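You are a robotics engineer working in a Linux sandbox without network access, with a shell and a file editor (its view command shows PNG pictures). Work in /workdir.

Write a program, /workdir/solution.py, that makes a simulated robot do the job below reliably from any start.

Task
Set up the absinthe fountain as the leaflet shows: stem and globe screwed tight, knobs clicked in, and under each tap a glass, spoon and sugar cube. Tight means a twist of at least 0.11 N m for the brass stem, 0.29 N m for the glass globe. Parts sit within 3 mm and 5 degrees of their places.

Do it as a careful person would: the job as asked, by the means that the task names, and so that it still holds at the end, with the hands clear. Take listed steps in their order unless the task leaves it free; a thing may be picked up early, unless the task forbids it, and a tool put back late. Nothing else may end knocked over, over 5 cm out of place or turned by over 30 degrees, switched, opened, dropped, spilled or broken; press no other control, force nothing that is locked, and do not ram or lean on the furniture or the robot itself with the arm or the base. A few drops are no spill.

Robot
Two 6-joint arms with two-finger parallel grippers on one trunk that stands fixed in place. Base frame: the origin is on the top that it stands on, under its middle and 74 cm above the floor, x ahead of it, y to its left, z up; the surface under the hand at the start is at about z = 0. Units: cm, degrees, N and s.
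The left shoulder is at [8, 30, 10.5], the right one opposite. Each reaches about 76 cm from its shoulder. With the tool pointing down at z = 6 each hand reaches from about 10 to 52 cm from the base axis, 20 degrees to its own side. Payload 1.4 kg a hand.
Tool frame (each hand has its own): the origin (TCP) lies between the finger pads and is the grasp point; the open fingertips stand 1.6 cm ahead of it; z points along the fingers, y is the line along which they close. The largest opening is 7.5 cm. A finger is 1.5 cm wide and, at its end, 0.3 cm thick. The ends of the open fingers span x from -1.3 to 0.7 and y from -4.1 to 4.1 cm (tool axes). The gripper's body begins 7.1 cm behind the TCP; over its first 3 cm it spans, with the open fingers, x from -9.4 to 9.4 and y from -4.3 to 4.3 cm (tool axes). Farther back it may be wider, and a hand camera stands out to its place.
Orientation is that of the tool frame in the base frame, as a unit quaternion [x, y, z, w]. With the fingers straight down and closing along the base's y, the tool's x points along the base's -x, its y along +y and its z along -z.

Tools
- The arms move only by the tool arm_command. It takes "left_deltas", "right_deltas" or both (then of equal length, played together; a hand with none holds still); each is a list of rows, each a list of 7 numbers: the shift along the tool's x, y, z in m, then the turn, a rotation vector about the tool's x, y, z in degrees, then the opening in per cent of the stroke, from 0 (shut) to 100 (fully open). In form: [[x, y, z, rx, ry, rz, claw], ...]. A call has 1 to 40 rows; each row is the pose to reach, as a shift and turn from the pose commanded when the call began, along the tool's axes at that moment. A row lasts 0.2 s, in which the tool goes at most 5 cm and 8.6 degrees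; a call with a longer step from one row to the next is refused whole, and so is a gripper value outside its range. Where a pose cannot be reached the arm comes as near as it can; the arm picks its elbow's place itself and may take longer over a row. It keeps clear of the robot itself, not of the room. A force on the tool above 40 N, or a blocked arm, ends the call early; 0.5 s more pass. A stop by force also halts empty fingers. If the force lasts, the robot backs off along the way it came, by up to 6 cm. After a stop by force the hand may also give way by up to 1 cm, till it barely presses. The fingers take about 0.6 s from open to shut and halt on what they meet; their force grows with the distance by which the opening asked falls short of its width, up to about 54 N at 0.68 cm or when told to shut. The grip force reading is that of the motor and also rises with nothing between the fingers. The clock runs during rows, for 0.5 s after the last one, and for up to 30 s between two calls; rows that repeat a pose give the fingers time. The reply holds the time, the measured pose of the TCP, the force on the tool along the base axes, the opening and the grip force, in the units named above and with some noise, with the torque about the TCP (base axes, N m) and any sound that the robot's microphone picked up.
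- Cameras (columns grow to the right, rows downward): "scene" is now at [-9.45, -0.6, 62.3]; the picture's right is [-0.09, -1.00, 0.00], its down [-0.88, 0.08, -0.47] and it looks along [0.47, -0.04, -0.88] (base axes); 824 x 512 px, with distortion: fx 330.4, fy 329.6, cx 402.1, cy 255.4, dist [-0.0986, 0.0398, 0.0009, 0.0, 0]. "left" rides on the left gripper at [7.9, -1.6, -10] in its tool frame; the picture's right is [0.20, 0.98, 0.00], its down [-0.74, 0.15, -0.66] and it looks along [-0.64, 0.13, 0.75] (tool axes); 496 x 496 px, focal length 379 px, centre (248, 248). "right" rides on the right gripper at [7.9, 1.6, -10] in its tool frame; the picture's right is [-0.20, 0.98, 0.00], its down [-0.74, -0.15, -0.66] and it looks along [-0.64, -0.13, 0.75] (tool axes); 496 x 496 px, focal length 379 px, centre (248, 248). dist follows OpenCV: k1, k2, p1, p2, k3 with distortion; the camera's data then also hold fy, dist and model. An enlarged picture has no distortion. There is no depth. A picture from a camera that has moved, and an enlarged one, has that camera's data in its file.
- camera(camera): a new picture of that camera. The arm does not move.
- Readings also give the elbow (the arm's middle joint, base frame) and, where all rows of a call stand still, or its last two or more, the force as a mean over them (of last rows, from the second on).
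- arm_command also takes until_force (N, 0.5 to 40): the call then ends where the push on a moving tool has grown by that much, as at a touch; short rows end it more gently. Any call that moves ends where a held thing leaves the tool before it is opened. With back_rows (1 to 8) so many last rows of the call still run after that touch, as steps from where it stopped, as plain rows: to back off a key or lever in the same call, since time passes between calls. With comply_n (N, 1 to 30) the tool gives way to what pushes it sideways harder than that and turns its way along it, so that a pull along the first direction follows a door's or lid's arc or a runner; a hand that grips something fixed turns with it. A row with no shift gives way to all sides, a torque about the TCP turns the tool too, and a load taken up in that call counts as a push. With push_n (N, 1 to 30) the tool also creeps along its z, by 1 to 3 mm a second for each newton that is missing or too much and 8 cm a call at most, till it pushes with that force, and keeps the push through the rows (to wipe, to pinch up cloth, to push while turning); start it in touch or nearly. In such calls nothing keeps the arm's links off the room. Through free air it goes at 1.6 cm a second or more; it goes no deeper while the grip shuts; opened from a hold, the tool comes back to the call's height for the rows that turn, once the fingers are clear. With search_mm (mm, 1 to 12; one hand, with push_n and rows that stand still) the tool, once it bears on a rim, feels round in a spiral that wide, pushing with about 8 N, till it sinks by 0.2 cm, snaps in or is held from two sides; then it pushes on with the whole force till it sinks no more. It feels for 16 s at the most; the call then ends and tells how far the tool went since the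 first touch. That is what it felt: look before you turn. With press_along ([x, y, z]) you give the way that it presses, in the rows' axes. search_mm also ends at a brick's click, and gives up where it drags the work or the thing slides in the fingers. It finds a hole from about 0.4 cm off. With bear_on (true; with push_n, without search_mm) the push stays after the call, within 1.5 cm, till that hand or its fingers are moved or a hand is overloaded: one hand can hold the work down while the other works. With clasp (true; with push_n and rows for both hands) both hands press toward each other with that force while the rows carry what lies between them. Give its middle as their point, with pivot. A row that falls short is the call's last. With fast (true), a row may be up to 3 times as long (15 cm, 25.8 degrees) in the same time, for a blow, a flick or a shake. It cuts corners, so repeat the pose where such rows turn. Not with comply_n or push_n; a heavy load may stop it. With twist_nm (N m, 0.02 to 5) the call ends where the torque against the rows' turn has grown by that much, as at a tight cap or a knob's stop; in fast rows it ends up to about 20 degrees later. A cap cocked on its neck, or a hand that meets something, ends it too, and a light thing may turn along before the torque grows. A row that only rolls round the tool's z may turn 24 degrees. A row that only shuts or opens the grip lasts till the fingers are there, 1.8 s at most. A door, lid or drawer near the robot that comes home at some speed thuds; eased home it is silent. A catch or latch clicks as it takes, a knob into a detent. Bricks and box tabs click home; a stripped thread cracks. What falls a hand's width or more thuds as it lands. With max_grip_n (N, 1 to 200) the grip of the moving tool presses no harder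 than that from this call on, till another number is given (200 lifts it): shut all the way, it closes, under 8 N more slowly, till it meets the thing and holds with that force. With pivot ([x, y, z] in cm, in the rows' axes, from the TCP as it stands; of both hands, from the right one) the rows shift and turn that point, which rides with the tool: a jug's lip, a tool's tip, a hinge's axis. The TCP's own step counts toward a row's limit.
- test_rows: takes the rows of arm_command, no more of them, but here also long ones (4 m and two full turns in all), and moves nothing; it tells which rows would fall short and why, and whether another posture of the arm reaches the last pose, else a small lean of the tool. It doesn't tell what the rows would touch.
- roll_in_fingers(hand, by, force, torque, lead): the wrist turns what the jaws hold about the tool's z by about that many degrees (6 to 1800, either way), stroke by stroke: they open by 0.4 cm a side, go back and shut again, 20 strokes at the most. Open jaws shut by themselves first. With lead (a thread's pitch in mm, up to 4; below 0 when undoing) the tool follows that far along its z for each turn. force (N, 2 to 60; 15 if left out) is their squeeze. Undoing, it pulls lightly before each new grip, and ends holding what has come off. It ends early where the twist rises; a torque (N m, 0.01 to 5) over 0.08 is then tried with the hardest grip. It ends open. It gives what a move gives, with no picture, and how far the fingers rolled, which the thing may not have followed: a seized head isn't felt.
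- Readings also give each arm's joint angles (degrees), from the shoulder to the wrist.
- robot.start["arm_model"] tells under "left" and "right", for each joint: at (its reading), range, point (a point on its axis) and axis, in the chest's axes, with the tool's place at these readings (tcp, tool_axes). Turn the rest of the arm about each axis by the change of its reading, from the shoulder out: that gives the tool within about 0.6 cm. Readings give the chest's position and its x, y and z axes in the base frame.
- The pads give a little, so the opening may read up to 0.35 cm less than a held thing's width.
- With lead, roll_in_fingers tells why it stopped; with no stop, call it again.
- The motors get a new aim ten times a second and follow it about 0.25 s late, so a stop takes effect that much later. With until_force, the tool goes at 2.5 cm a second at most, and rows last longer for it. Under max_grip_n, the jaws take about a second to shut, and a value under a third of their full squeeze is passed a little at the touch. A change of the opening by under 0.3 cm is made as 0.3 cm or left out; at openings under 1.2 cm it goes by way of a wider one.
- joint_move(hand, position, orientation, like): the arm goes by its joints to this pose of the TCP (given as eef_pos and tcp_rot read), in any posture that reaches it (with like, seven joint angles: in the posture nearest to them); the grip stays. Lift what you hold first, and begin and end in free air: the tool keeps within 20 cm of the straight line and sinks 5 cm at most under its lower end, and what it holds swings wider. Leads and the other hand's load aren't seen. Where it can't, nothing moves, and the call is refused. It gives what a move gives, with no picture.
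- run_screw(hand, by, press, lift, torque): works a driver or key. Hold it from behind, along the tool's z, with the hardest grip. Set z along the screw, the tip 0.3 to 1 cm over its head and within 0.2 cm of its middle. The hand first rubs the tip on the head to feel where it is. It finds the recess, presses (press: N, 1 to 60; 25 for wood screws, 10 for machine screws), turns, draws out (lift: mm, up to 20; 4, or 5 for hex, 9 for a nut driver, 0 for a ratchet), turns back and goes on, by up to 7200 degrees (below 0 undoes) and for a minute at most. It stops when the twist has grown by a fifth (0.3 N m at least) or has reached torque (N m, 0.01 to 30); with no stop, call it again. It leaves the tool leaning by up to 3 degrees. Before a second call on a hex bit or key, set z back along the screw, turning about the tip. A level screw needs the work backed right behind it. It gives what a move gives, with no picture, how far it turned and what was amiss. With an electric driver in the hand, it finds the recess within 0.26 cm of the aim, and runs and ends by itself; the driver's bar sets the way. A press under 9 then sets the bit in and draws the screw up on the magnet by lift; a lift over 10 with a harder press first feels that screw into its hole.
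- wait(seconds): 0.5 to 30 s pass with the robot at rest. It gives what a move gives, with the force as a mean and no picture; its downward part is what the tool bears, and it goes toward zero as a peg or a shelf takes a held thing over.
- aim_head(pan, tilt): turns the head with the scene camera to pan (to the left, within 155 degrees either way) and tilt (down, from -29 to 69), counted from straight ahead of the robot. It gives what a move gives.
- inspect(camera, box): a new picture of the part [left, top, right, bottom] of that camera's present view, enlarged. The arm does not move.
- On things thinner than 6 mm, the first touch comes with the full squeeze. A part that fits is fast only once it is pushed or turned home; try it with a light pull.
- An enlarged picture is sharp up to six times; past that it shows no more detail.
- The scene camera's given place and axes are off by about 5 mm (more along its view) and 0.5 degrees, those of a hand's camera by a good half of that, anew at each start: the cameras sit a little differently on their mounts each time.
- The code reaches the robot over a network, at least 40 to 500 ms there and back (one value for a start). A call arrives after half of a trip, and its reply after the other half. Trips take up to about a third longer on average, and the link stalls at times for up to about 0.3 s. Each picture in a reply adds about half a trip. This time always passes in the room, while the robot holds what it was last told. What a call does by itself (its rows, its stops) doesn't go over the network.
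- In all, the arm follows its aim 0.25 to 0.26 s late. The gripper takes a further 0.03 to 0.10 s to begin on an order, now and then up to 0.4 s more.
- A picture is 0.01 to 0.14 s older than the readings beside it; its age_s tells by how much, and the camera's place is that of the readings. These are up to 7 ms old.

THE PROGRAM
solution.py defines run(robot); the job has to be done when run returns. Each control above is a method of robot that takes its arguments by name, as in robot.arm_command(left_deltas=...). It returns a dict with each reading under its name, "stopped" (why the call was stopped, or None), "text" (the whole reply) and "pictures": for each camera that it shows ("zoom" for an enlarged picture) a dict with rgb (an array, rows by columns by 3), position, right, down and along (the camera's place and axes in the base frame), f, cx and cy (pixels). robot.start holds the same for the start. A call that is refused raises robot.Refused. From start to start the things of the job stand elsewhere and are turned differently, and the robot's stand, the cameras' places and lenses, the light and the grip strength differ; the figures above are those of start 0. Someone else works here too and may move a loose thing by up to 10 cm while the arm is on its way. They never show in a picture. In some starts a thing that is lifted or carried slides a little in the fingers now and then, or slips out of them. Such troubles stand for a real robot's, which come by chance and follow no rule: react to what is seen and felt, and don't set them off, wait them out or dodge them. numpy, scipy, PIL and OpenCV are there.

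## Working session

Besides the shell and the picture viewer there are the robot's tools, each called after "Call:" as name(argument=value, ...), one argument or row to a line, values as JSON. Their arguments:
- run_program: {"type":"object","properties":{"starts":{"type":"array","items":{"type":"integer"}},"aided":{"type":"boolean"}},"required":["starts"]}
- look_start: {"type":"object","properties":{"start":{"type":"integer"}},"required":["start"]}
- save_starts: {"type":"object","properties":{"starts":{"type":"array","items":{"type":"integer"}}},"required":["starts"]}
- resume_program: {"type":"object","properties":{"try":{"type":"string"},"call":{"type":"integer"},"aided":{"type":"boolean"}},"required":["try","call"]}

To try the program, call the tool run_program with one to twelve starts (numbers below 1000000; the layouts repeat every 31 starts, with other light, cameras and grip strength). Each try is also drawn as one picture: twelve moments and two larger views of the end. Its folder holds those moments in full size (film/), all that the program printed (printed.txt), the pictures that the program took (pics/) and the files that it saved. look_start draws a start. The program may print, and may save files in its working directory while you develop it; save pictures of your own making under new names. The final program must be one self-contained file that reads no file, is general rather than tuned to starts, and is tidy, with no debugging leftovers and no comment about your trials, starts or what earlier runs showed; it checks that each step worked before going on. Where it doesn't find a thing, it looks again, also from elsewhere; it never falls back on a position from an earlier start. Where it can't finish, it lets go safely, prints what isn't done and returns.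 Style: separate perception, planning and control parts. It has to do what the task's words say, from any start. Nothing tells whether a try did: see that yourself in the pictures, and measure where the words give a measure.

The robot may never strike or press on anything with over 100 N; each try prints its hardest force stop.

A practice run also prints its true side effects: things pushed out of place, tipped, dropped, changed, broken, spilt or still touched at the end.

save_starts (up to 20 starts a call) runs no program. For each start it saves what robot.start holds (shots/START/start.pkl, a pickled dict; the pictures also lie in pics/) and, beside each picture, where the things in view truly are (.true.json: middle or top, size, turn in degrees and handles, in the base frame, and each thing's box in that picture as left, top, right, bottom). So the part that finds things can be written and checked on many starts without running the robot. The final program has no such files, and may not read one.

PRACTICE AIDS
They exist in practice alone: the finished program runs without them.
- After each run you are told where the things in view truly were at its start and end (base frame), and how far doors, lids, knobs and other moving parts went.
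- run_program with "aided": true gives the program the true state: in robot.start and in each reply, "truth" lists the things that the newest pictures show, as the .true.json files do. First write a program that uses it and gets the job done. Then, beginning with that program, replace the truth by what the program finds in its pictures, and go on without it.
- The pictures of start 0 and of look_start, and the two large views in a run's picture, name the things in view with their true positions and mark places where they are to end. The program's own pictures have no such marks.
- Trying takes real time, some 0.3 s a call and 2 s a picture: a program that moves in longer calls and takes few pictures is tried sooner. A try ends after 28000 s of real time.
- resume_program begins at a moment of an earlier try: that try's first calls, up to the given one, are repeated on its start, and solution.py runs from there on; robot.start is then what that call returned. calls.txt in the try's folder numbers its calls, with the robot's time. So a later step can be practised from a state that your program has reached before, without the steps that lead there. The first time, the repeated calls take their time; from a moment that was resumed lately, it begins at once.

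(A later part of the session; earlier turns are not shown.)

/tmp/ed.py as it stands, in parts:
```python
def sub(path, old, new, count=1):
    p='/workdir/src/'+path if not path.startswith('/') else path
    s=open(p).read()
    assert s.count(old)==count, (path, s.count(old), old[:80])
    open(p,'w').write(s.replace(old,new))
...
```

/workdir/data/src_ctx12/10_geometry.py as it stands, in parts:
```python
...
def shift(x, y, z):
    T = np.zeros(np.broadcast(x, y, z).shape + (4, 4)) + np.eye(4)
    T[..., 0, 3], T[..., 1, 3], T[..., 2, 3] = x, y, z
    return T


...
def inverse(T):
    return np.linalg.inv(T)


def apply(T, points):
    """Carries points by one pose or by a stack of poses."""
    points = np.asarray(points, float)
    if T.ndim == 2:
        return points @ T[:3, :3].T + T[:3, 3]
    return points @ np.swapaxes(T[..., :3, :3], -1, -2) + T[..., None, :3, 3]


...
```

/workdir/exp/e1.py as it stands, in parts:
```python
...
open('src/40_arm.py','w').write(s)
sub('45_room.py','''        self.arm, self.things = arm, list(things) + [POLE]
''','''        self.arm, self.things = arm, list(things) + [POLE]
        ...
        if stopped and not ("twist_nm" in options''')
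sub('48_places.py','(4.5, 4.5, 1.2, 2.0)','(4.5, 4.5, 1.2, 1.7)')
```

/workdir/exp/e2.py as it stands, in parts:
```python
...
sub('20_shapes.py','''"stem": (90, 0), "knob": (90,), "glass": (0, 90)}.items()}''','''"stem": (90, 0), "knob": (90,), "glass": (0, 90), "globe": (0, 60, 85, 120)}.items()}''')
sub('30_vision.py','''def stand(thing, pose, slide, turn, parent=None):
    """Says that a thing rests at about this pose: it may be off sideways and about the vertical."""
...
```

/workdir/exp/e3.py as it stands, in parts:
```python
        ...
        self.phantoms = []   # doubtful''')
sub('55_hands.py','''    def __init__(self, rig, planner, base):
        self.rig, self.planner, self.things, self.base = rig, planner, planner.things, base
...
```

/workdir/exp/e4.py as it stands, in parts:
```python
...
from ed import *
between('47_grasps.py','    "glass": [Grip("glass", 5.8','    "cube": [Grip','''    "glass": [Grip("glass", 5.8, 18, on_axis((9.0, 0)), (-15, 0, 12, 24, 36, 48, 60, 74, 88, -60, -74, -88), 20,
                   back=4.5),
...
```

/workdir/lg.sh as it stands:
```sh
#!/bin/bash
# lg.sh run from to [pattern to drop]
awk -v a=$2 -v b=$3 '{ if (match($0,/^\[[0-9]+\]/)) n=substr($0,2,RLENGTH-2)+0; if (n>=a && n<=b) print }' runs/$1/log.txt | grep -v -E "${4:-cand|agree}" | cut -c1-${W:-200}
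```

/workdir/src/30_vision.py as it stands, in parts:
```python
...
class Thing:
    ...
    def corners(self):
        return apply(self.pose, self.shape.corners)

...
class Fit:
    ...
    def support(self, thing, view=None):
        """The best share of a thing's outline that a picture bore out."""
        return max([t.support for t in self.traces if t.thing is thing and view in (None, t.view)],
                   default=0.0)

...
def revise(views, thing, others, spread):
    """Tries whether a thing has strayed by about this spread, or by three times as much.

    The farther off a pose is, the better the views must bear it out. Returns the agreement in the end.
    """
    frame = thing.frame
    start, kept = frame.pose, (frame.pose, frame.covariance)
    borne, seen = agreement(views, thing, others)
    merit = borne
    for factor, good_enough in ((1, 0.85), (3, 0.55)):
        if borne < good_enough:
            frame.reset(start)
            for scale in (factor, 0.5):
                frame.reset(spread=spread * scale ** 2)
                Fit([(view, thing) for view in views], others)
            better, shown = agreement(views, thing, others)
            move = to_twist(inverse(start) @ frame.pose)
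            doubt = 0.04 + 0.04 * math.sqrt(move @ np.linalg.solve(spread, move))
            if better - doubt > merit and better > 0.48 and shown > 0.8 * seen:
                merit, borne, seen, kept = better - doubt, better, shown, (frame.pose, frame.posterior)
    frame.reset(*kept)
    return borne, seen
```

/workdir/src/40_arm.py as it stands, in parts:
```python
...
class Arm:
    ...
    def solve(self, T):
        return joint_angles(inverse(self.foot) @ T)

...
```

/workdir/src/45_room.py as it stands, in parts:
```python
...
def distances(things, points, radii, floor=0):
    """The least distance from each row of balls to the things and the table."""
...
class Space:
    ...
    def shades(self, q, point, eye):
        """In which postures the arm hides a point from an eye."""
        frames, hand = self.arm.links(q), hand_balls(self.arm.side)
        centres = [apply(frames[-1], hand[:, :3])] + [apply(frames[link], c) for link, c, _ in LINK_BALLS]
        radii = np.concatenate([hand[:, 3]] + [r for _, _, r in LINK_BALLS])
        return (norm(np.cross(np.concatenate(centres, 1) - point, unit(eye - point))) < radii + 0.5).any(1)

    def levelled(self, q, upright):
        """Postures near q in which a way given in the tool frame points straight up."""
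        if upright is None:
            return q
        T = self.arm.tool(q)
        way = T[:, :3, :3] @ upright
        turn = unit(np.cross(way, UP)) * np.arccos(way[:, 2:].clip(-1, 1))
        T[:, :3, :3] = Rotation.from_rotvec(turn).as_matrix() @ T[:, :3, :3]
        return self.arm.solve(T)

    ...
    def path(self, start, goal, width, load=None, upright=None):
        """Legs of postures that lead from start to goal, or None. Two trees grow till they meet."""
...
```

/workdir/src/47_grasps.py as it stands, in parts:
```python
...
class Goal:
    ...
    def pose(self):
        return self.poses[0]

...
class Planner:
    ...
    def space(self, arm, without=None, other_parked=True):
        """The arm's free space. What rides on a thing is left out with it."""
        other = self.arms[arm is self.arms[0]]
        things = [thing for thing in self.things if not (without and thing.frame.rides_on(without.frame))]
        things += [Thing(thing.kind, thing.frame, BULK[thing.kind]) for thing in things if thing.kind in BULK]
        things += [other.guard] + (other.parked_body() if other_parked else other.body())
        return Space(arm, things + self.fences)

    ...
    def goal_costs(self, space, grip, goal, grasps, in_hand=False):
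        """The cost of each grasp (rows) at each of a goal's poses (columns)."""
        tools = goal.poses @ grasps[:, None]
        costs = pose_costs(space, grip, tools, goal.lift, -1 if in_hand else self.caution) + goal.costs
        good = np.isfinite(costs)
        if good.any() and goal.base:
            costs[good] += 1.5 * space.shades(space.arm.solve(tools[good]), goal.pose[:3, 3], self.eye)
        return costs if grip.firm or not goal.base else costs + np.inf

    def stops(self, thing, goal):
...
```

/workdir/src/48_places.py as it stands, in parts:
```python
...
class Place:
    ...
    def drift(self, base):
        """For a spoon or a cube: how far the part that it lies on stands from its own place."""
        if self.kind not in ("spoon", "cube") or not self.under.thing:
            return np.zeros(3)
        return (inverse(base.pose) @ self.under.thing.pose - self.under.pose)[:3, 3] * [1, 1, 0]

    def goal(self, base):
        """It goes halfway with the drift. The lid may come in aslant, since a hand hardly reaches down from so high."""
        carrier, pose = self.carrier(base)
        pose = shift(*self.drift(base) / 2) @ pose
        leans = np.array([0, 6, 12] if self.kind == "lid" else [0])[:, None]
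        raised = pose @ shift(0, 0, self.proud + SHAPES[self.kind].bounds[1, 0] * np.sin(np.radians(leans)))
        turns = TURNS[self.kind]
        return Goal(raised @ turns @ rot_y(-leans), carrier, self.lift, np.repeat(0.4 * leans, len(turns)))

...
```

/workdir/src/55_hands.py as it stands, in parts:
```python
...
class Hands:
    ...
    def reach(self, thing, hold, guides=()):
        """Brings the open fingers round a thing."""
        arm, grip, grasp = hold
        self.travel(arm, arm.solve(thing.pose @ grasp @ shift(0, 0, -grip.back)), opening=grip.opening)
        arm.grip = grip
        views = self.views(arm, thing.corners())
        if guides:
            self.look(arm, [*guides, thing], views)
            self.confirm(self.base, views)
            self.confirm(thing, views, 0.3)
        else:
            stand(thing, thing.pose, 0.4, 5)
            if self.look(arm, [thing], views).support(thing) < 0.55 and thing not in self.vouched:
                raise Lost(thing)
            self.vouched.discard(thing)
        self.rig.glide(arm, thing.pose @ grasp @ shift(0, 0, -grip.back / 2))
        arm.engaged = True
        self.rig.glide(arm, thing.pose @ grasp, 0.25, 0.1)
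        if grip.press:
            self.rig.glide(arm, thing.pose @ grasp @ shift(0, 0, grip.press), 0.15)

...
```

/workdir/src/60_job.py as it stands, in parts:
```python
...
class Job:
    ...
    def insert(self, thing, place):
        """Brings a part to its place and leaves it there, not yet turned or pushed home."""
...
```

```bash
cd /workdir && cp -r src data/src_ctx13 && python - <<'E'
import sys; sys.path.insert(0,'exp')
from ed import *
sub('45_room.py','''    def levelled(self''','''    def blinds(self, tools):
        """At which poses of the tool something stands between the hand's camera and its fingertips."""
        sight = np.linspace(self.arm.mount[:3, 3], 0, 12)[1:-2]
        return distances(self.things, apply(tools, sight), np.zeros(len(sight))) < 0.6

    def levelled(self''')
sub('47_grasps.py','''            costs[good] += 1.5 * space.shades(space.arm.solve(tools[good]), goal.pose[:3, 3], self.eye)
''','''            costs[good] += 1.5 * space.shades(space.arm.solve(tools[good]), goal.pose[:3, 3], self.eye)
            costs[good] += 2 * space.blinds(shift(0, 0, 0.7) @ tools[good])
''')
sub('48_places.py','''        return (inverse(base.pose) @ self.under.thing.pose - self.under.pose)[:3, 3] * [1, 1, 0]''',
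'''        return (inverse(base.pose) @ self.under.thing.pose - self.under.pose)[:3, 3] * [0.7, 0.7, 0]''')
sub('48_places.py','''"""For a spoon or a cube: how far the part that it lies on stands from its own place."""''',
'''"""For a spoon or a cube: how far the part under it stands from its own place, discounted for noise."""''')
sub('48_places.py','''        """It goes halfway with the drift. The lid may come in aslant, since a hand hardly reaches down from so high."""''',
'''        """The part goes halfway with the drift. The lid may come in aslant: a hand hardly points down so high up."""''')
sub('55_hands.py','support(thing) < 0.55 and thing not in self.vouched','support(thing) < 0.5 and thing not in self.vouched')
sub('30_vision.py','''            doubt = 0.04 + 0.04 * math.sqrt(move @ np.linalg.solve(spread, move))
            if better - doubt > merit and better > 0.48 and shown > 0.8 * seen:''',
'''            doubt = min(0.04 + 0.04 * math.sqrt(move @ np.linalg.solve(spread, move)), max(merit - 0.24, 0.1))
            sunk = thing.corners()[:, 2].min() < -0.35
            if better - doubt > merit and better > 0.48 and shown > 0.8 * seen and not sunk:''')
E
awk 'length>120 {print FILENAME": "FNR": "length}' src/[0-9]*.py; python build.py exp/hj.py; cat src/52_scout.py src/35_search.py
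```

```text
src/20_shapes.py: 404: 121
src/47_grasps.py: 34: 122
src/47_grasps.py: 50: 121
src/52_scout.py: 102: 122
src/52_scout.py: 144: 121


# ------------------------------------------------------------------------------------------------
# Control: looking for things
# ------------------------------------------------------------------------------------------------

# Things that are only kept clear of, and how many of each there may be.
FURNITURE = {"leaflet": 2, "stand": 1, "pick block": 1, "dish": 1, "block": 1}

# What is looked for, in this order, and the least likeness that counts.
LEAST = {"leaflet": 0.48, "stand": 0.42, "pick block": 0.36, "dish": 0.48, "block": 0.42, "globe": 0.33,
         "glass": 0.42, "stem": 0.58, "crossarm": 0.48, "lid": 0.46, "spoon": 0.6, "cube": 0.55, "knob": 0.48}


def around(point, distance):
    return np.clip([point[:2] - distance, point[:2] + distance], *REACH)


class Sight:
    """A camera's whole view with its tints, and a way to enlarge parts of it."""

    def __init__(self, view, enlarge, phantoms=()):
        self.view, self.enlarge, self.phantoms = view, enlarge, list(phantoms)
        self.table = table_colour(view)
        self.maps, self.enlarged = tint_maps(view, self.table), []

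    def closer(self, thing):
        """An enlarged view of a thing, with its tints."""
        corners = thing.corners()
        for view, maps in self.enlarged:
            pixels = view.project(corners)[0]
            if view.inside(pixels, 12).all() and np.ptp(pixels, axis=0).max() > 30:
                return view, maps
        view = self.enlarge(corners) or self.view
        self.enlarged = self.enlarged[-3:] + [(view, tint_maps(view, self.table))]
        return self.enlarged[-1]

    def examine(self, thing, known, any_way):
        """Fits a thing that may be here, and tells its likeness. Promising parts are enlarged."""
        least, score = LEAST[thing.kind], 0
        for close in (False, True):
            view, maps = self.closer(thing) if close else (self.view, self.maps)
            stand(thing, thing.pose, 1.5 * grain(thing.kind), 8)
            Fit([(view, thing)], known, 0.25)
            if close and any_way:
                revise([view], thing, known, askew(thing))
            score = likeness(view, maps, thing, known)
            if thing.kind not in PARTS or contrasts(view, maps, thing.kind, thing.pose, np.zeros((1, 3))) < least - 0.1:
                break
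        return 0 if intrudes(thing, known, 0.8) else score

    def find(self, kind, known, area, any_way):
        """The likeliest thing of a kind that is not known yet, and its likeness."""
        best, known, attitudes = (0, None), known + self.phantoms, RESTS[kind][:None if any_way else 1]
        for thing in sightings(self.view, self.maps, kind, attitudes, area, known + [POLE], 4):
            best = max(best, (self.examine(thing, known, any_way), thing), key=lambda item: item[0])
            if best[0] > LEAST[kind] + 0.2:
                break
        return best


class Scout:
    """Keeps the list of the things on the table."""

    def __init__(self, rig):
        self.rig, self.things, self.scores = rig, [], {}
        self.base = Thing("base", Frame())
        self.watched = {}    # how plainly the head last saw each tall part
        self.phantoms = []   # doubtful sightings by the head that a closer look did not bear out
        self.fruitless = 0   # searches in a row that left something missing; each makes it less choosy

    def all(self, kind):
        return [thing for thing in self.things if thing.kind == kind]

    def missing(self):
        return [kind for kind in LEAST if len(self.all(kind)) < PARTS.get(kind, 0)]

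    def is_doubtful(self, thing):
        return self.scores[thing] < LEAST[thing.kind] + 0.15

    def strike_off(self, thing):
        self.things.remove(thing)
        if self.is_doubtful(thing):
            self.phantoms.append(Thing(thing.kind, Frame(thing.pose)))

    def head_sight(self, pan):
        rig = self.rig
        rig.aim_head(pan)
        frame = Frame(rig.head_frame().pose)
        return Sight(rig.head_view(frame), functools.partial(rig.head_view, frame), self.phantoms)

    def hand_sight(self, arm):
        arm.lens.reset()
        return Sight(self.rig.hand_view(arm), functools.partial(self.rig.hand_view, arm))

    def gather(self, sight, kinds, area=REACH, any_way=False):
        """Adds what a sight shows of these kinds. A better match replaces a doubtful one."""
        for kind in kinds:
            count = (PARTS | FURNITURE)[kind]
            for _ in range(count):
                full = len(self.all(kind)) == count
                rival = min(filter(self.is_doubtful, self.all(kind)), key=self.scores.get, default=None) if full else None
                if full and rival is None:
                    break
                known = [thing for thing in self.things if thing is not rival]
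                limits = {"leaflet": ([45, -np.inf], np.inf), "dish": around(self.base.position, 45)}
                score, thing = sight.find(kind, known, np.clip(area, *limits.get(kind, REACH)), any_way)
                if score < self.scores.get(rival, LEAST[kind] - 0.03 * min(self.fruitless, 4)):
                    break
                self.things[:] = known + [thing]
                self.scores[thing] = score
        self.add_rest(sight)

    def add_rest(self, sight):
        """The spoons hide most of their rest, so it is fitted from where they lie."""
        spoons = self.all("spoon")
        if len(spoons) == 2 and not self.all("rest"):
            pose = pose_of(spoons[0].pose[:3, :3], (spoons[0].position + spoons[1].position) / 2)
            rest = Thing("rest", Frame())
            stand(rest, pose @ shift(0, -1, -REST_HEIGHT) @ rot_z(90), 0.4, 3)
            Fit([(sight.closer(rest)[0], rest)], self.things)
            self.things.append(rest)

    def find_base(self):
        """Finds the base, turns the head to it, and calibrates the head's camera by it."""
        rig, base = self.rig, self.base
        for pan in (0, -50, 50):
            sight = self.head_sight(pan)
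            for guess in sightings(sight.view, sight.maps, "base", RESTS["base"], REACH, [POLE], 3):
                rig.aim_head(pan_to(guess.position))
                frame = rig.head_frame()
                if self.fit_base(guess.pose, frame):
                    rig.head_error, rig.home_pan = inverse(rig.head_pose) @ frame.pose, rig.pan
                    return self.things.append(base)
        raise Setback("the base was not found")

    def follow_base(self, distance):
        """Whether the base is found again within a distance of where it was."""
        base, pose = self.base, self.base.pose
        others = [thing for thing in self.things if not thing.frame.rides_on(base.frame)]
        sight = self.head_sight(self.rig.home_pan)
        guesses = sightings(sight.view, sight.maps, "base", RESTS["base"], around(base.position, distance), others, 3)
        for guess in [guess.pose for guess in guesses] + [pose]:
            if self.fit_base(min(guess @ TURNS["base"], key=lambda turned: gap(turned, pose)[1]), self.rig.head_frame()):
                return True
        stand(base, pose, 0.01, 0.03)
        return False

    def fit_base(self, pose, frame):
        """Whether the head sees the base at about this pose."""
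        base = self.base
        stand(base, pose, 2, 5)
        view = self.rig.head_view(frame, base.corners(), 4)
        supported = view and Fit([(view, base)], self.things).support(base) > 0.6
        self.fix_base()
        return supported and agreement([view], base, self.things)[1] > 0.45

    def fix_base(self):
        stand(self.base, shift(*self.base.position[:2], 0) @ rot_z(heading(self.base.pose[:3, 0])), 0.01, 0.03)

    def survey(self):
        """Sights toward the base and to both sides of it."""
        return (self.head_sight(pan_to(self.base.position + [0, side, 0])) for side in (0, -45, 45))

    def keep_watch(self):
        """Makes sure that the tall parts on the table have not been moved."""
        tall = [thing for thing in self.things if thing.kind in TALL and thing.frame.parent is None]
        sight = tall and self.head_sight(self.rig.home_pan)
        for thing in tall:
            others = [other for other in self.things if other is not thing]
            if Trace(sight.view, thing, others).visible > 0.8:
                score = sight.examine(Thing(thing.kind, Frame(thing.pose)), others, False)
                if score < 0.5 * self.watched.get(thing, 0):
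                    raise Lost(thing)
                self.watched[thing] = score

    def blind_spots(self, near):
        """Spots of the table to show to a hand's camera: those near a point or hidden from the head first."""
        grid = np.stack(np.meshgrid((16, 32, 48), np.arange(-75, 76, 18) + self.base.position[1], 0), -1).reshape(-1, 3)
        grid = grid[np.abs(grid[:, 1]) < REACH[1, 1] - 10]
        blockers = self.things + [thing for arm in self.rig.arms for thing in arm.parked_body()]
        hidden = np.mean([hidden_by(blockers, grid + [x, y, 1], self.rig.head_pose[:3, 3])
                          for x, y in itertools.product((-6, 0, 6), repeat=2)], 0)
        return grid[np.argsort(norm(grid - near) - 60 * hidden)]


# ------------------------------------------------------------------------------------------------
# Perception: searching pictures for things
# ------------------------------------------------------------------------------------------------

def ramp(value, none, full):
    return np.clip((value - none) / (full - none), 0, 1)


def table_colour(view):
    """The table's colour in a view: the middle one of the brownish colours."""
    colours = np.log(view.blurred(0.7)[::4, ::4].reshape(-1, 3) + 8)
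    red, yellow = -np.diff(colours).T
    brown = (red > 0.12) & (yellow > 0.1) & (yellow < 2 * red)
    return np.median(colours[brown] if brown.mean() > 0.03 else colours, 0)


def tint_maps(view, table):
    """How much each pixel looks like each tint, "none" being the bare table.

    Colours count from the table's, so that the light and the camera's cast drop out.
    """
    level = np.log(view.blurred(0.7) + 8) - table
    light, red, yellow = level.mean(2), level[..., 0] - level[..., 1], level[..., 1] - level[..., 2]
    grey = ramp(red, -0.08, -0.16) * ramp(yellow, -0.06, -0.15)
    greenish = ramp(red + 0.15 * light, -0.13, -0.22)
    maps = {"none": ramp(np.abs(red), 0.16, 0.11) * ramp(np.abs(yellow), 0.18, 0.13) * ramp(light, -0.9, -0.6),
            "brass": ramp(yellow - 0.9 * red, 0.16, 0.28) * (1 - greenish),
            "green": greenish * ramp(yellow, -0.09, -0.02),
            "white": grey * ramp(light, -0.1, 0.3),
            "sugar": grey * ramp(light, -0.1, 0.3),
            "steel": grey * ramp(light, -0.3, 0),
            "clear": ramp(red, -0.06, -0.13) * ramp(yellow, 0, -0.08) * ramp(light, 0.7, 0.5),
            "dark": grey * ramp(light, 0.1, -0.15),
            "wood": ramp(yellow, 0.06, 0.13) * ramp(red, -0.03, 0.02) * ramp(yellow, 0.38, 0.28)}
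    return np.array([maps[name] for name in TINTS])


def tint_at(maps, tints, pixels):
    columns, rows = np.moveaxis(pixels.astype(int), -1, 0)
    kept_rows, kept_columns = rows.clip(0, maps.shape[1] - 1), columns.clip(0, maps.shape[2] - 1)
    return maps[tints, kept_rows, kept_columns] * (kept_rows == rows) * (kept_columns == columns)


def grain(kind):
    """The step in which a thing's place is searched for."""
    return 0.8 if kind == "globe" else max(0.45, np.ptp(SHAPES[kind].bounds, axis=0).max() / 32)


@functools.cache
def silhouette(kind, toward_eye):
    """Points just inside and just outside a thing's silhouette as seen from afar, and the tints inside."""
    sight = unit(toward_eye)
    rows = SHAPES[kind].outline(200 * sight)
    rows = rows[rows[:, 10] > 0]
    rows = rows[np.linspace(0, len(rows) - 1, 90).astype(int)]
    across = unit(np.cross(rows[:, 3:6], sight))
    across *= grain(kind) * np.sign((across * rows[:, 6:9]).sum(1, keepdims=True))
    inner, outer = rows[:, :3] - 0.7 * across, rows[:, :3] + 1.1 * across
    bare = ~hidden_by([Thing(kind, Frame())], outer - 50 * sight, 1e4 * sight)
    return np.array([inner[bare], outer[bare]]), rows[bare, 9].astype(int)


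def contrasts(view, maps, kind, pose, shifts):
    """How well the colours show a thing's silhouette when it is shifted from a pose by each of the shifts."""
    eye = apply(inverse(pose), view.frame.world[:3, 3] - shifts.mean(0)) - SHAPES[kind].bounds.mean(0)
    probes, tints = silhouette(kind, tuple(np.round(7 * unit(eye))))
    scores, alive = np.zeros(len(shifts)), np.arange(len(shifts))
    for every in (6, 1):
        pixels = view.project(apply(pose, probes[:, ::every]) + shifts[alive, None, None])[0]
        inner, outer = np.moveaxis(tint_at(maps, tints[::every], pixels), 1, 0)
        scores[alive] = (inner * (1 - 0.9 * outer)).mean(1)
        alive = np.flatnonzero(scores > 0.2)
    return scores


def floor_under(spots, things):
    """The height on which a part would lie at each spot."""
    heights = np.zeros(len(spots))
    for thing in things:
        if thing.kind in FLOORS:
            local = apply(inverse(thing.pose), spots)[:, :2]
            heights[(np.abs(local) < thing.shape.bounds[1, :2]).all(1)] = FLOORS[thing.kind]
    return heights


def sightings(view, maps, kind, attitudes, area, known, count=6):
    """The likeliest poses at which a view may show a thing. The area is given by two corners."""
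    shape, step, eye, found = SHAPES[kind], grain(kind), view.frame.world[:3, 3], []
    spots = np.stack(np.meshgrid(*[np.arange(*limits, step) for limits in np.transpose(area)], 0), -1).reshape(-1, 3)
    spots[:, 2] = floor_under(spots, known) if kind in PARTS and kind != "spoon" else 0
    main_tint = np.bincount(silhouette(kind, (3, 3, 6))[1]).argmax()
    blur = max(0.6, 0.3 * np.median(np.ptp(shape.bounds, axis=0))) * view.f / norm(eye - spots.mean(0))
    nearby = cv2.GaussianBlur(maps[main_tint], (0, 0), blur)[None]
    for attitude in attitudes:
        middles = spots + apply(attitude, shape.bounds.mean(0))
        chosen = np.flatnonzero(tint_at(nearby, 0, view.project(middles)[0]) > 0.1)
        chosen = chosen[~hidden_by(view.blockers, middles[chosen], eye)]
        for thing in known:
            chosen = chosen[thing.shape.distance(apply(inverse(thing.pose), middles[chosen])) > -0.1]
        period = 360 // len(TURNS[kind]) if abs(attitude[2, 2]) > 0.99 else 360
        turn = min(70 * step / norm(apply(attitude, shape.corners)[:, :2]).max(), 20)
        poses = rot_z(np.arange(0, period, turn)) @ attitude
        cells = np.unique(np.round(4 * unit(eye - middles[chosen])), axis=0, return_inverse=True)[1].ravel()
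        for cell in np.unique(cells):
            shifts = spots[chosen[cells == cell]]
            scores = np.array([contrasts(view, maps, kind, pose, shifts) for pose in poses])
            for i, j in zip(*np.unravel_index(np.argsort(-scores, axis=None)[:150], scores.shape)):
                if scores[i, j] > 0.25:
                    found.append((scores[i, j], Thing(kind, Frame(shift(*shifts[j]) @ poses[i]))))
    kept, passed = [], []
    for _, thing in sorted(found, key=lambda item: -item[0]):
        if len(kept) < count and not any(alike(kind, thing.pose, pose, 6 * step, 50) for pose in passed):
            passed.append(thing.pose)
            kept += [] if intrudes(thing, known, 1 + step) else [thing]
    return kept


def intrudes(thing, others, depth):
    """Whether a thing and another would stick into each other, by this depth or with a good part."""
    for other in others:
        apart = norm(other.middle - thing.middle)
        for a, b in ((thing, other), (other, thing)) if apart < 45 else ():
            gaps = b.shape.distance(apply(inverse(b.pose) @ a.pose, a.shape.skin))
            if gaps.min() < -depth or (gaps < -0.1 * depth).mean() > 0.3 or (a.kind == b.kind and apart < 1.4):
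                return True
    return False


def misfit(kind, pose, goal):
    """Distance and angle between two poses of a thing, leaving out turns that change nothing."""
    middle = SHAPES[kind].bounds.mean(0)
    if len(TURNS[kind]) > 4:
        angle = lean(inverse(goal) @ pose)
    else:
        angle = min(gap(pose, goal @ turn)[1] for turn in TURNS[kind])
    return norm(apply(pose, middle) - apply(goal, middle)), angle


def alike(kind, pose, other, distance, angle):
    apart, turned = misfit(kind, pose, other)
    return apart < distance and turned < angle


def likeness(view, maps, thing, others):
    """How well a view shows a thing: by its colours, and by edges all round it with the right tint inside."""
    trace, eye = Trace(view, thing, others), view.frame.world[:3, 3]
    if not trace.usable or trace.visible < 0.4:
        return 0.0
    trace.find_edges(4 * trace.noise + 2)
    points, step = trace.points(), 0.6 * grain(thing.kind)
    pixels, across = view.project(points)[0], max(1.5, step * trace.scale) * trace.normals
    beside = points + step * trace.normals @ view.frame.world[:3, :2].T
    bare = trace.rim & ~hidden_by([thing], beside + 30 * unit(beside - eye), eye)
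    tinted = tint_at(maps, trace.tints, pixels - across) * (1 - 0.7 * tint_at(maps, trace.tints, pixels + 1.6 * across))
    scores = trace.misses(1.2 * trace.noise)[1] * (0.25 + 0.75 * tinted)
    sides = np.argsort(np.arctan2(*(pixels - pixels.mean(0))[bare].T))
    if len(sides) < 10:
        return 0.0
    worst = min(scores[bare][side].mean() for side in np.array_split(sides, 5))
    edges = scores[bare].mean() * (0.7 + 0.3 * min(1, 2.5 * worst)) * min(1, 0.5 + 0.7 * trace.visible)
    return (edges + contrasts(view, maps, thing.kind, thing.pose, np.zeros((1, 3)))[0]) / 2


def turn_over(views, thing, others):
    """Tries each way in which a round thing can rest at about its spot, and keeps the one best borne out."""
    spot, options = thing.middle, [(agreement(views, thing, others)[0], thing.pose)]
    for attitude in RESTS[thing.kind]:
        for pose in rot_z(range(0, 360 if lean(attitude) > 1 else 1, 40)) @ attitude:
            stand(thing, shift(*(spot - apply(pose, thing.shape.bounds.mean(0)))[:2], 0) @ pose, 1, 15)
            Fit([(view, thing) for view in views], others, 0.25)
            options.append((agreement(views, thing, others)[0], thing.pose))
    stand(thing, max(options, key=lambda option: option[0])[1], 0.1, 1)
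```

Call:
run_program(
  starts=[27,28,29,30],
)

```text
start 27: the program ran to its end; ended at 1636 s after 803 calls; force stops 0; side effects: none; picture: runs/059_start27/film.png
truly, at the start (base frame, cm): marble base middle [24.2, 0.9, 2.6], turned 165.0 degrees; brass crossarm middle [33.3, -41.4, 1.5], turned -168.0 degrees; brass lid middle [22.9, 28.3, 1.9], turned -168.0 degrees; absinthe glass middle [23.8, 19.1, 5.0], turned 64.0 degrees; slotted spoon middle [43.7, -10.3, 1.7], turned -3.0 degrees; sugar cube middle [46.5, 5.3, 1.2], turned -99.0 degrees; absinthe glass middle [29.1, 40.2, 5.0], turned 45.0 degrees; slotted spoon middle [49.4, -10.6, 1.7], turned -3.0 degrees; sugar cube middle [46.2, 0.9, 1.2], turned -89.0 degrees; brass stem middle [26.7, -18.3, 1.5], turned -81.0 degrees; green tap knob middle [49.7, -21.5, 0.9], turned -12.0 degrees; green tap knob middle [5.9, -11.6, 0.9], turned -86.0 degrees; glass globe middle [44.6, 18.6, 5.6], turned -113.0 degrees; small wooden block middle [40.5, -26.5, 1.0], turned 0.0 degrees; spoon rest middle [46.6, -9.2, 0.8], turned -93.0 degrees; cocktail pick middle [33.5, 56.0, 6.9], turned 90.0 degrees
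truly, at the end (base frame, cm): marble base middle [24.3, 0.8, 2.6], turned 164.0 degrees; brass crossarm middle [24.3, 0.8, 17.7], turned -15.0 degrees; brass lid middle [24.2, 0.8, 31.5], turned -172.0 degrees; absinthe glass middle [33.6, -1.9, 7.1], turned 56.0 degrees; slotted spoon middle [32.9, -4.2, 12.3], turned -16.0 degrees; sugar cube middle [14.7, 3.4, 13.2], turned -106.0 degrees; absinthe glass middle [14.8, 3.3, 7.1], turned -81.0 degrees; slotted spoon middle [14.1, 1.0, 12.3], turned -16.0 degrees; brass stem middle [24.3, 0.8, 12.2], turned -126.0 degrees; green tap knob middle [31.6, -1.2, 19.0], turned -105.0 degrees; green tap knob middle [17.1, 2.8, 19.0], turned -116.0 degrees; glass globe middle [24.3, 0.8, 24.8], turned -127.0 degrees
stem@164 glass@203 glass@254 spoon@284 spoon@318 cube@357 cube@388 crossarm@431 knob@490 [548] examine crossarm
[555]   -> False [0.15 3.39] None
knob@555 [586] examine crossarm
[592]   -> True [0.19 0.52] None
crossarm@592 [710] examine crossarm
[716]   -> True [0.16 0.52] None
[716] examine globe
[723]   -> True [0.08 0.6 ] None
globe@723 [762] examine glass
[768]   -> True [0.06 0.27] None
[768] examine spoon
[774]   -> True [0.16 0.25] None
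[774] examine crossarm
[781]   -> True [0.15 0.37] None
[781] examine globe
[788]   -> True [0.18 0.84] None
lid@788 [790] examine glass
[796]   -> True [0.07 0.11] None
[796] examine globe
[802]   -> True [0.18 0.93] None
The fountain is set up.

END calls 803 real 1529s cpu 272s sim 1635.4

start 28: the program ran to its end; ended at 1525 s after 786 calls; force stops 0; side effects: none; picture: runs/059_start28/film.png
truly, at the start (base frame, cm): marble base middle [32.0, -7.6, 2.6], turned -88.0 degrees; brass crossarm middle [28.0, -42.8, 1.5], turned -96.0 degrees; brass lid middle [53.0, 27.3, 1.9], turned -85.0 degrees; absinthe glass middle [29.4, 15.7, 5.0], turned -109.0 degrees; slotted spoon middle [42.8, -18.4, 1.7], turned -3.0 degrees; sugar cube middle [45.5, 2.9, 1.2], turned -115.0 degrees; absinthe glass middle [10.5, 1.0, 5.0], turned -95.0 degrees; slotted spoon middle [48.6, -18.7, 1.7], turned -3.0 degrees; sugar cube middle [44.0, -1.2, 1.2], turned -105.0 degrees; brass stem middle [12.1, -10.2, 1.5], turned 155.0 degrees; green tap knob middle [54.2, -36.9, 0.9], turned -94.0 degrees; green tap knob middle [31.3, -29.2, 0.9], turned -92.0 degrees; glass globe middle [23.0, 36.2, 5.6], turned -68.0 degrees; small wooden block middle [40.5, -31.5, 1.0], turned 0.0 degrees; spoon rest middle [45.8, -17.2, 0.8], turned -93.0 degrees; pick block middle [33.5, 51.0, 1.3], turned 0.0 degrees
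truly, at the end (base frame, cm): marble base middle [32.0, -7.6, 2.6], turned -89.0 degrees; brass crossarm middle [32.0, -7.6, 17.7], turned -89.0 degrees; brass lid middle [32.1, -7.5, 31.5], turned -146.0 degrees; absinthe glass middle [31.7, 2.2, 7.1], turned -148.0 degrees; slotted spoon middle [30.0, -17.4, 12.3], turned -89.0 degrees; sugar cube middle [32.3, -17.3, 13.2], turned -179.0 degrees; absinthe glass middle [32.3, -17.4, 7.1], turned 177.0 degrees; slotted spoon middle [29.2, 2.2, 12.3], turned -88.0 degrees; sugar cube middle [31.7, 2.1, 13.2], turned -88.0 degrees; brass stem middle [32.0, -7.6, 12.2], turned -169.0 degrees; green tap knob middle [32.1, -15.1, 19.0], turned -113.0 degrees; green tap knob middle [31.9, -0.1, 19.0], turned -132.0 degrees; glass globe middle [32.0, -7.6, 24.8], turned -65.0 degrees
stem@186 glass@213 glass@249 spoon@281 spoon@313 cube@355 cube@390 crossarm@442 knob@518 knob@573 Setback: the globe is not where it was
[580]   ^ at fill>insert>bring>take>reach
[580] look again ['globe']
[623] still missing []
globe@747 lid@784 The fountain is set up.

END calls 786 real 1498s cpu 288s sim None

start 29: the program ran to its end; ended at 1587 s after 844 calls; force stops 0; side effects: none; picture: runs/059_start29/film.png
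truly, at the start (base frame, cm): marble base middle [22.0, -16.5, 2.6], turned 109.0 degrees; brass crossarm middle [34.1, -50.1, 1.5], turned 68.0 degrees; brass lid middle [25.8, 22.9, 1.9], turned -41.0 degrees; absinthe glass middle [11.6, 5.0, 5.0], turned -13.0 degrees; slotted spoon middle [43.1, -18.4, 1.7], turned 0.0 degrees; sugar cube middle [36.3, 10.2, 1.2], turned -105.0 degrees; absinthe glass middle [25.0, 33.1, 5.0], turned -130.0 degrees; slotted spoon middle [48.9, -18.4, 1.7], turned 0.0 degrees; sugar cube middle [35.5, 5.8, 1.2], turned -95.0 degrees; brass stem middle [51.0, -29.1, 1.5], turned -29.0 degrees; green tap knob middle [37.5, 0.3, 0.9], turned 4.0 degrees; green tap knob middle [47.4, -40.4, 0.9], turned -15.0 degrees; glass globe middle [47.8, 20.4, 5.6], turned -91.0 degrees; small wooden block middle [40.5, -31.5, 1.0], turned 0.0 degrees; spoon rest middle [46.0, -17.1, 0.8], turned -90.0 degrees; pick block middle [33.5, 51.0, 1.3], turned 0.0 degrees
truly, at the end (base frame, cm): marble base middle [22.0, -16.5, 2.6], turned 109.0 degrees; brass crossarm middle [22.0, -16.5, 17.7], turned 110.0 degrees; brass lid middle [21.9, -16.4, 31.5], turned -63.0 degrees; absinthe glass middle [25.3, -25.7, 7.1], turned -112.0 degrees; slotted spoon middle [27.5, -24.9, 12.3], turned 109.0 degrees; sugar cube middle [18.8, -7.3, 13.2], turned -71.0 degrees; absinthe glass middle [18.8, -7.3, 7.1], turned -168.0 degrees; slotted spoon middle [21.1, -6.4, 12.3], turned 109.0 degrees; sugar cube middle [25.2, -25.5, 13.2], turned -161.0 degrees; brass stem middle [22.0, -16.5, 12.2], turned 100.0 degrees; green tap knob middle [24.6, -23.5, 19.0], turned 79.0 degrees; green tap knob middle [19.4, -9.5, 19.0], turned -109.0 degrees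; glass globe middle [22.0, -16.5, 24.8], turned 141.0 degrees
stem@217 glass@255 glass@298 spoon@330 spoon@358 cube@399 [435] examine cube
[442]   -> True [0.13 0.72] None
cube@442 crossarm@481 knob@567 knob@639 Setback: the globe is not where it was
[657]   ^ at fill>insert>bring>carry>travel>follow>_rows>rows
[662] look again ['globe']
[672] still missing []
globe@806 lid@842 The fountain is set up.

END calls 844 real 1434s cpu 230s sim None

start 30: the program ran to its end; ended at 1721 s after 889 calls; force stops 0; side effects: none; picture: runs/059_start30/film.png
truly, at the start (base frame, cm): marble base middle [31.2, -6.2, 2.6], turned -84.0 degrees; brass crossarm middle [46.1, -43.2, 1.5], turned 140.0 degrees; brass lid middle [30.9, 26.3, 1.9], turned -134.0 degrees; absinthe glass middle [13.8, 0.5, 5.0], turned 12.0 degrees; slotted spoon middle [42.6, -16.9, 1.7], turned -4.0 degrees; sugar cube middle [46.6, 4.2, 1.2], turned -91.0 degrees; absinthe glass middle [28.1, 36.5, 5.0], turned -139.0 degrees; slotted spoon middle [48.4, -17.3, 1.7], turned -4.0 degrees; sugar cube middle [47.0, -0.2, 1.2], turned -81.0 degrees; brass stem middle [22.5, -27.8, 1.5], turned 172.0 degrees; green tap knob middle [23.3, -35.8, 0.9], turned -165.0 degrees; green tap knob middle [20.4, -10.8, 0.9], turned -163.0 degrees; glass globe middle [15.0, 15.9, 5.6], turned -102.0 degrees; small wooden block middle [40.5, -31.5, 1.0], turned 0.0 degrees; spoon rest middle [45.5, -15.8, 0.8], turned -94.0 degrees; pick block middle [33.5, 51.0, 1.3], turned 0.0 degrees
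truly, at the end (base frame, cm): marble base middle [31.2, -6.2, 2.6], turned -84.0 degrees; brass crossarm middle [31.2, -6.2, 17.7], turned -83.0 degrees; brass lid middle [31.3, -6.3, 31.5], turned -157.0 degrees; absinthe glass middle [32.2, -15.9, 7.1], turned -59.0 degrees; slotted spoon middle [32.7, 3.7, 12.3], turned 95.0 degrees; sugar cube middle [30.2, 3.5, 13.2], turned -84.0 degrees; absinthe glass middle [30.2, 3.5, 7.1], turned 113.0 degrees; slotted spoon middle [34.6, -15.7, 12.3], turned 96.0 degrees; sugar cube middle [32.2, -15.9, 13.2], turned -175.0 degrees; brass stem middle [31.2, -6.2, 12.2], turned -109.0 degrees; green tap knob middle [32.1, -13.6, 19.0], turned -105.0 degrees; green tap knob middle [30.3, 1.3, 19.0], turned -134.0 degrees; glass globe middle [31.2, -6.2, 24.8], turned -166.0 degrees
stem@203 glass@236 glass@290 spoon@350 spoon@395 cube@432 cube@478 crossarm@523 knob@577 [648] examine crossarm
[654]   -> False [0.03 2.71] None
knob@654 [674] examine stem
[680]   -> True [0.04 0.37] None
crossarm@680 Setback: the globe is not where it was
[747]   ^ at fill>screw>reach>confirm
[747] examine globe
[753]   -> False [0.36 0.12] None
globe@842 lid@887 The fountain is set up.

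END calls 889 real 1571s cpu 270s sim None
```

```bash
cd /workdir; W=150 ./lg.sh 059_start29 639 700 'cand|agree|fit 0.[0-9]s globe [0-9./]* mv [0-9.,]*;$' | head -60; echo; W=150 ./lg.sh 059_start28 573 626 'cand|agree|fit 0.[0-9]s globe [0-9./]* mv [0-9.,]*;$' | head -50; ./py exp/sag.py 059_start27 | tail -12
```

```text
[639]    fit 2.9s base 0.78/0.00 mv 0.02,0.2; stem 0.65/0.59 mv 0.07,0.1; glass 0.51/0.00 mv 0.04,0.2; glass 0.73/0.81 mv 0.05,0.1; spoon 0.57/0.00 mv
[639]     revise stem 0.65 seen 0.79 MOVED 0.00,0.1 
[639]     revise glass 0.51 seen 0.70 MOVED 0.01,0.1 
[639]     revise glass 0.72 seen 0.97 MOVED 0.02,0.1 
[639]     revise spoon 0.55 seen 0.56 MOVED 0.00,0.0 
[639]     revise spoon 0.78 seen 1.35 MOVED 0.05,0.2 
[639]     revise cube 0.56 seen 0.68 MOVED 0.01,0.1 
[639]     revise cube 0.65 seen 2.00 MOVED 0.01,0.1 
[639]     revise crossarm 0.68 seen 1.29 MOVED 0.03,0.1 
[639]     revise knob 0.00 seen 0.00 MOVED 0.05,0.2 
[639]     revise knob 0.73 seen 1.70 MOVED 0.04,0.2 
[639]
        REVIEW
        stem [-0.01 -0.    0.09]0.1
        glass [-0.03 -0.05 -0.01]0.2
        glass [-0.05 -0.05 -0.01]0.1
        spoon [ 0.01 -0.03  0.03]0.2
        spoon [0.02 0.   0.03]0.1
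        cube [ 0.19 -0.02  0.01]0.5
        cube [-0.04 -0.01 -0.01]0.4
        crossarm [0.   0.03 0.03]0.8
        knob [ 0.   -0.06  0.04]0.0
        knob [-0.01  0.13  0.03]0.1
[639] == PLACE globe cpu 169
[641] park right
[642] take globe[47.9 21.7  5.6] left tilt 60 at [-0.4  0.1 10.8]
[642] reach globe[47.9 21.7  5.6] left tilt 60 at [-0.4  0.1 10.8] 
[647]    fit 0.8s globe 0.55/0.00 mv 0.35,0.1; tool [0. 0. 0. 0. 0. 0.]
[652]    width 5.11
[653]       OFF [-0.88  0.25 -2.18] dq [0.2 1.3 0.9 2.  0.2 0.1] globe
[656]     revise globe 0.53 seen 0.54   w 5.11
[656]    fit 0.7s globe 0.50/0.51 mv 0.07,0.2; tool [ 0.01 -0.02 -0.04  0.04  0.04 -0.07]
[656]     revise globe 0.53 seen 1.09   w 5.11
[656] carry left goal[ 22.  -15.6  19.5]
[657] stopped: stopped in row 5 (left hand): the held thing left the tool; the commanded pose is now the measured one
[657]   ^ at fill>insert>bring>carry>travel>follow>_rows>rows
[657] SETBACK the globe is not where it was
[657] let_go left
[662]    fit 1.9s base 0.78 mv 0.03,0.2; stem 0.65 mv 0.06,0.2; glass 0.63 mv 0.04,0.2; glass 0.72 mv 0.01,0.2; spoon 0.79 mv 0.06,0.2; spoon 0.79 mv 
[662]     revise stem 0.65 seen 0.62 MOVED 0.00,0.0 
[662]     revise glass 0.62 seen 0.84 MOVED 0.01,0.1 
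[662]     revise glass 0.70 seen 0.79 MOVED 0.01,0.0 
[662]     revise spoon 0.80 seen 0.70 MOVED 0.03,0.1 
[662]     revise spoon 0.80 seen 0.85 MOVED 0.04,0.1 
[662]     revise cube 0.60 seen 0.94 MOVED 0.00,0.0 
[662]     revise cube 0.60 seen 1.00 MOVED 0.01,0.0 
[662]     revise crossarm 0.72 seen 0.87 MOVED 0.02,0.1 
[662]     revise knob 0.77 seen 0.84 MOVED 0.02,0.1 
[662]     revise knob 0.75 seen 0.87 MOVED 0.01,0.0 
[662]
        REVIEW
        stem [-0.01  0.    0.03]0.1
        glass [-0.03 -0.06 -0.01]0.2
        glass [-0.06 -0.06 -0.01]0.1
        spoon [-0.04 -0.03  0.03]0.3
        spoon [-0.02 -0.06  0.04]0.2
        cube [ 0.12 -0.05  0.01]0.5
        cube [-0.05 -0.04 -0.  ]0.4
        crossarm [0.   0.03 0.12]0.8
        knob [-0.   -0.05  0.17]0.0

[573]    fit 4.6s base 0.82/0.86 mv 0.02,0.2; stem 0.64/0.65 mv 0.03,0.2; glass 0.72/0.85 mv 0.06,0.2; glass 0.67/0.50 mv 0.05,0.2; spoon 0.68/0.73 mv
[573]     revise stem 0.67 seen 1.23 MOVED 0.00,0.1 
[573]     revise glass 0.75 seen 0.97 MOVED 0.01,0.1 
[573]     revise glass 0.62 seen 1.45 MOVED 0.01,0.0 
[573]     revise spoon 0.69 seen 1.26 MOVED 0.03,0.1 
[573]     revise spoon 0.71 seen 1.20 MOVED 0.02,0.1 
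[573]     revise cube 0.56 seen 2.00 MOVED 0.01,0.0 
[573]     revise cube 0.66 seen 1.77 MOVED 0.04,0.2 
[573]     revise crossarm 0.64 seen 1.68 MOVED 0.04,0.2 
[573]     revise knob 0.72 seen 1.67 MOVED 0.04,0.2 
[573]     revise knob 0.70 seen 1.31 MOVED 0.04,0.1 
[573]
        REVIEW
        stem [-0.03  0.03  0.  ]0.3
        glass [-0.08 -0.   -0.  ]0.2
        glass [-0.07  0.04 -0.01]0.2
        spoon [ 0.01 -0.13  0.01]0.2
        spoon [0.02 0.14 0.02]0.3
        cube [ 0.03 -0.    0.01]0.6
        cube [-0.09  0.17 -0.01]0.9
        crossarm [-0.01  0.06  0.03]0.7
        knob [-0.01  0.14  0.06]0.0
        knob [0.01 0.01 0.07]0.1
[573] == PLACE globe cpu 171
[575] park left
[575] take globe[23.3 37.   5.6] right tilt 70 at [ 0.1 -0.5 10.7]
[575] reach globe[23.3 37.   5.6] right tilt 70 at [ 0.1 -0.5 10.7] 
[580]    fit 0.8s globe 0.00/0.00 mv 0.00,0.0; tool [ 0.  0.  0. -0. -0.  0.]
[580]   ^ at fill>insert>bring>take>reach
[580] SETBACK the globe is not where it was
[580] == PLACE globe cpu 173
[580] look again ['globe']
[582]     revise globe 0.41 seen 0.50  
[582]     revise globe 0.34 seen 0.45  
[582]     revise globe 0.43 seen 0.28  
[582] measure globe[18.7 35.1  4.7]
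[582] park left
[585]    fit 1.0s globe 0.00/0.00 mv 0.00,0.0; tool [-0.  0.  0.  0.  0. -0.]
[588]    fit 0.9s globe 0.00/0.00 mv 0.00,0.0; tool [0. 0. 0. 0. 0. 0.]
[588]     revise globe 0.22 seen 2.70  
[588] rise left 
[588] park left
[588] rise right 
[589] park right
[592]     revise globe 0.36 seen 0.56  
[592]     revise globe 0.37 seen 0.65  
[592]     revise globe 0.37 seen 0.54  
[592]     revise globe 0.27 seen 0.77  
[592] measure globe[18.1 29.2  4.7]
[592] park left
[0. 0. 0.] nan
nan
numpy/_core/_methods.py:222: RuntimeWarning: Degrees of freedom <= 0 for slice
  ret = _var(a, axis=axis, dtype=dtype, out=out, ddof=ddof,
numpy/_core/_methods.py:180: RuntimeWarning: invalid value encountered in divide
  arrmean = um.true_divide(arrmean, div, out=arrmean,
numpy/_core/_methods.py:214: RuntimeWarning: invalid value encountered in scalar divide
  ret = ret.dtype.type(ret / rcount)
Traceback (most recent call last):
  File "/workdir/exp/sag.py", line 21, in <module>
    for i in np.argsort(-norm(e))[:8]: print(L[i][:2],e[i].round(2),(L[i][5]-L[i][4]).round(1),(L[i][4]-L[i][3]).round())
                                             ~^^^
IndexError: list index out of range
```

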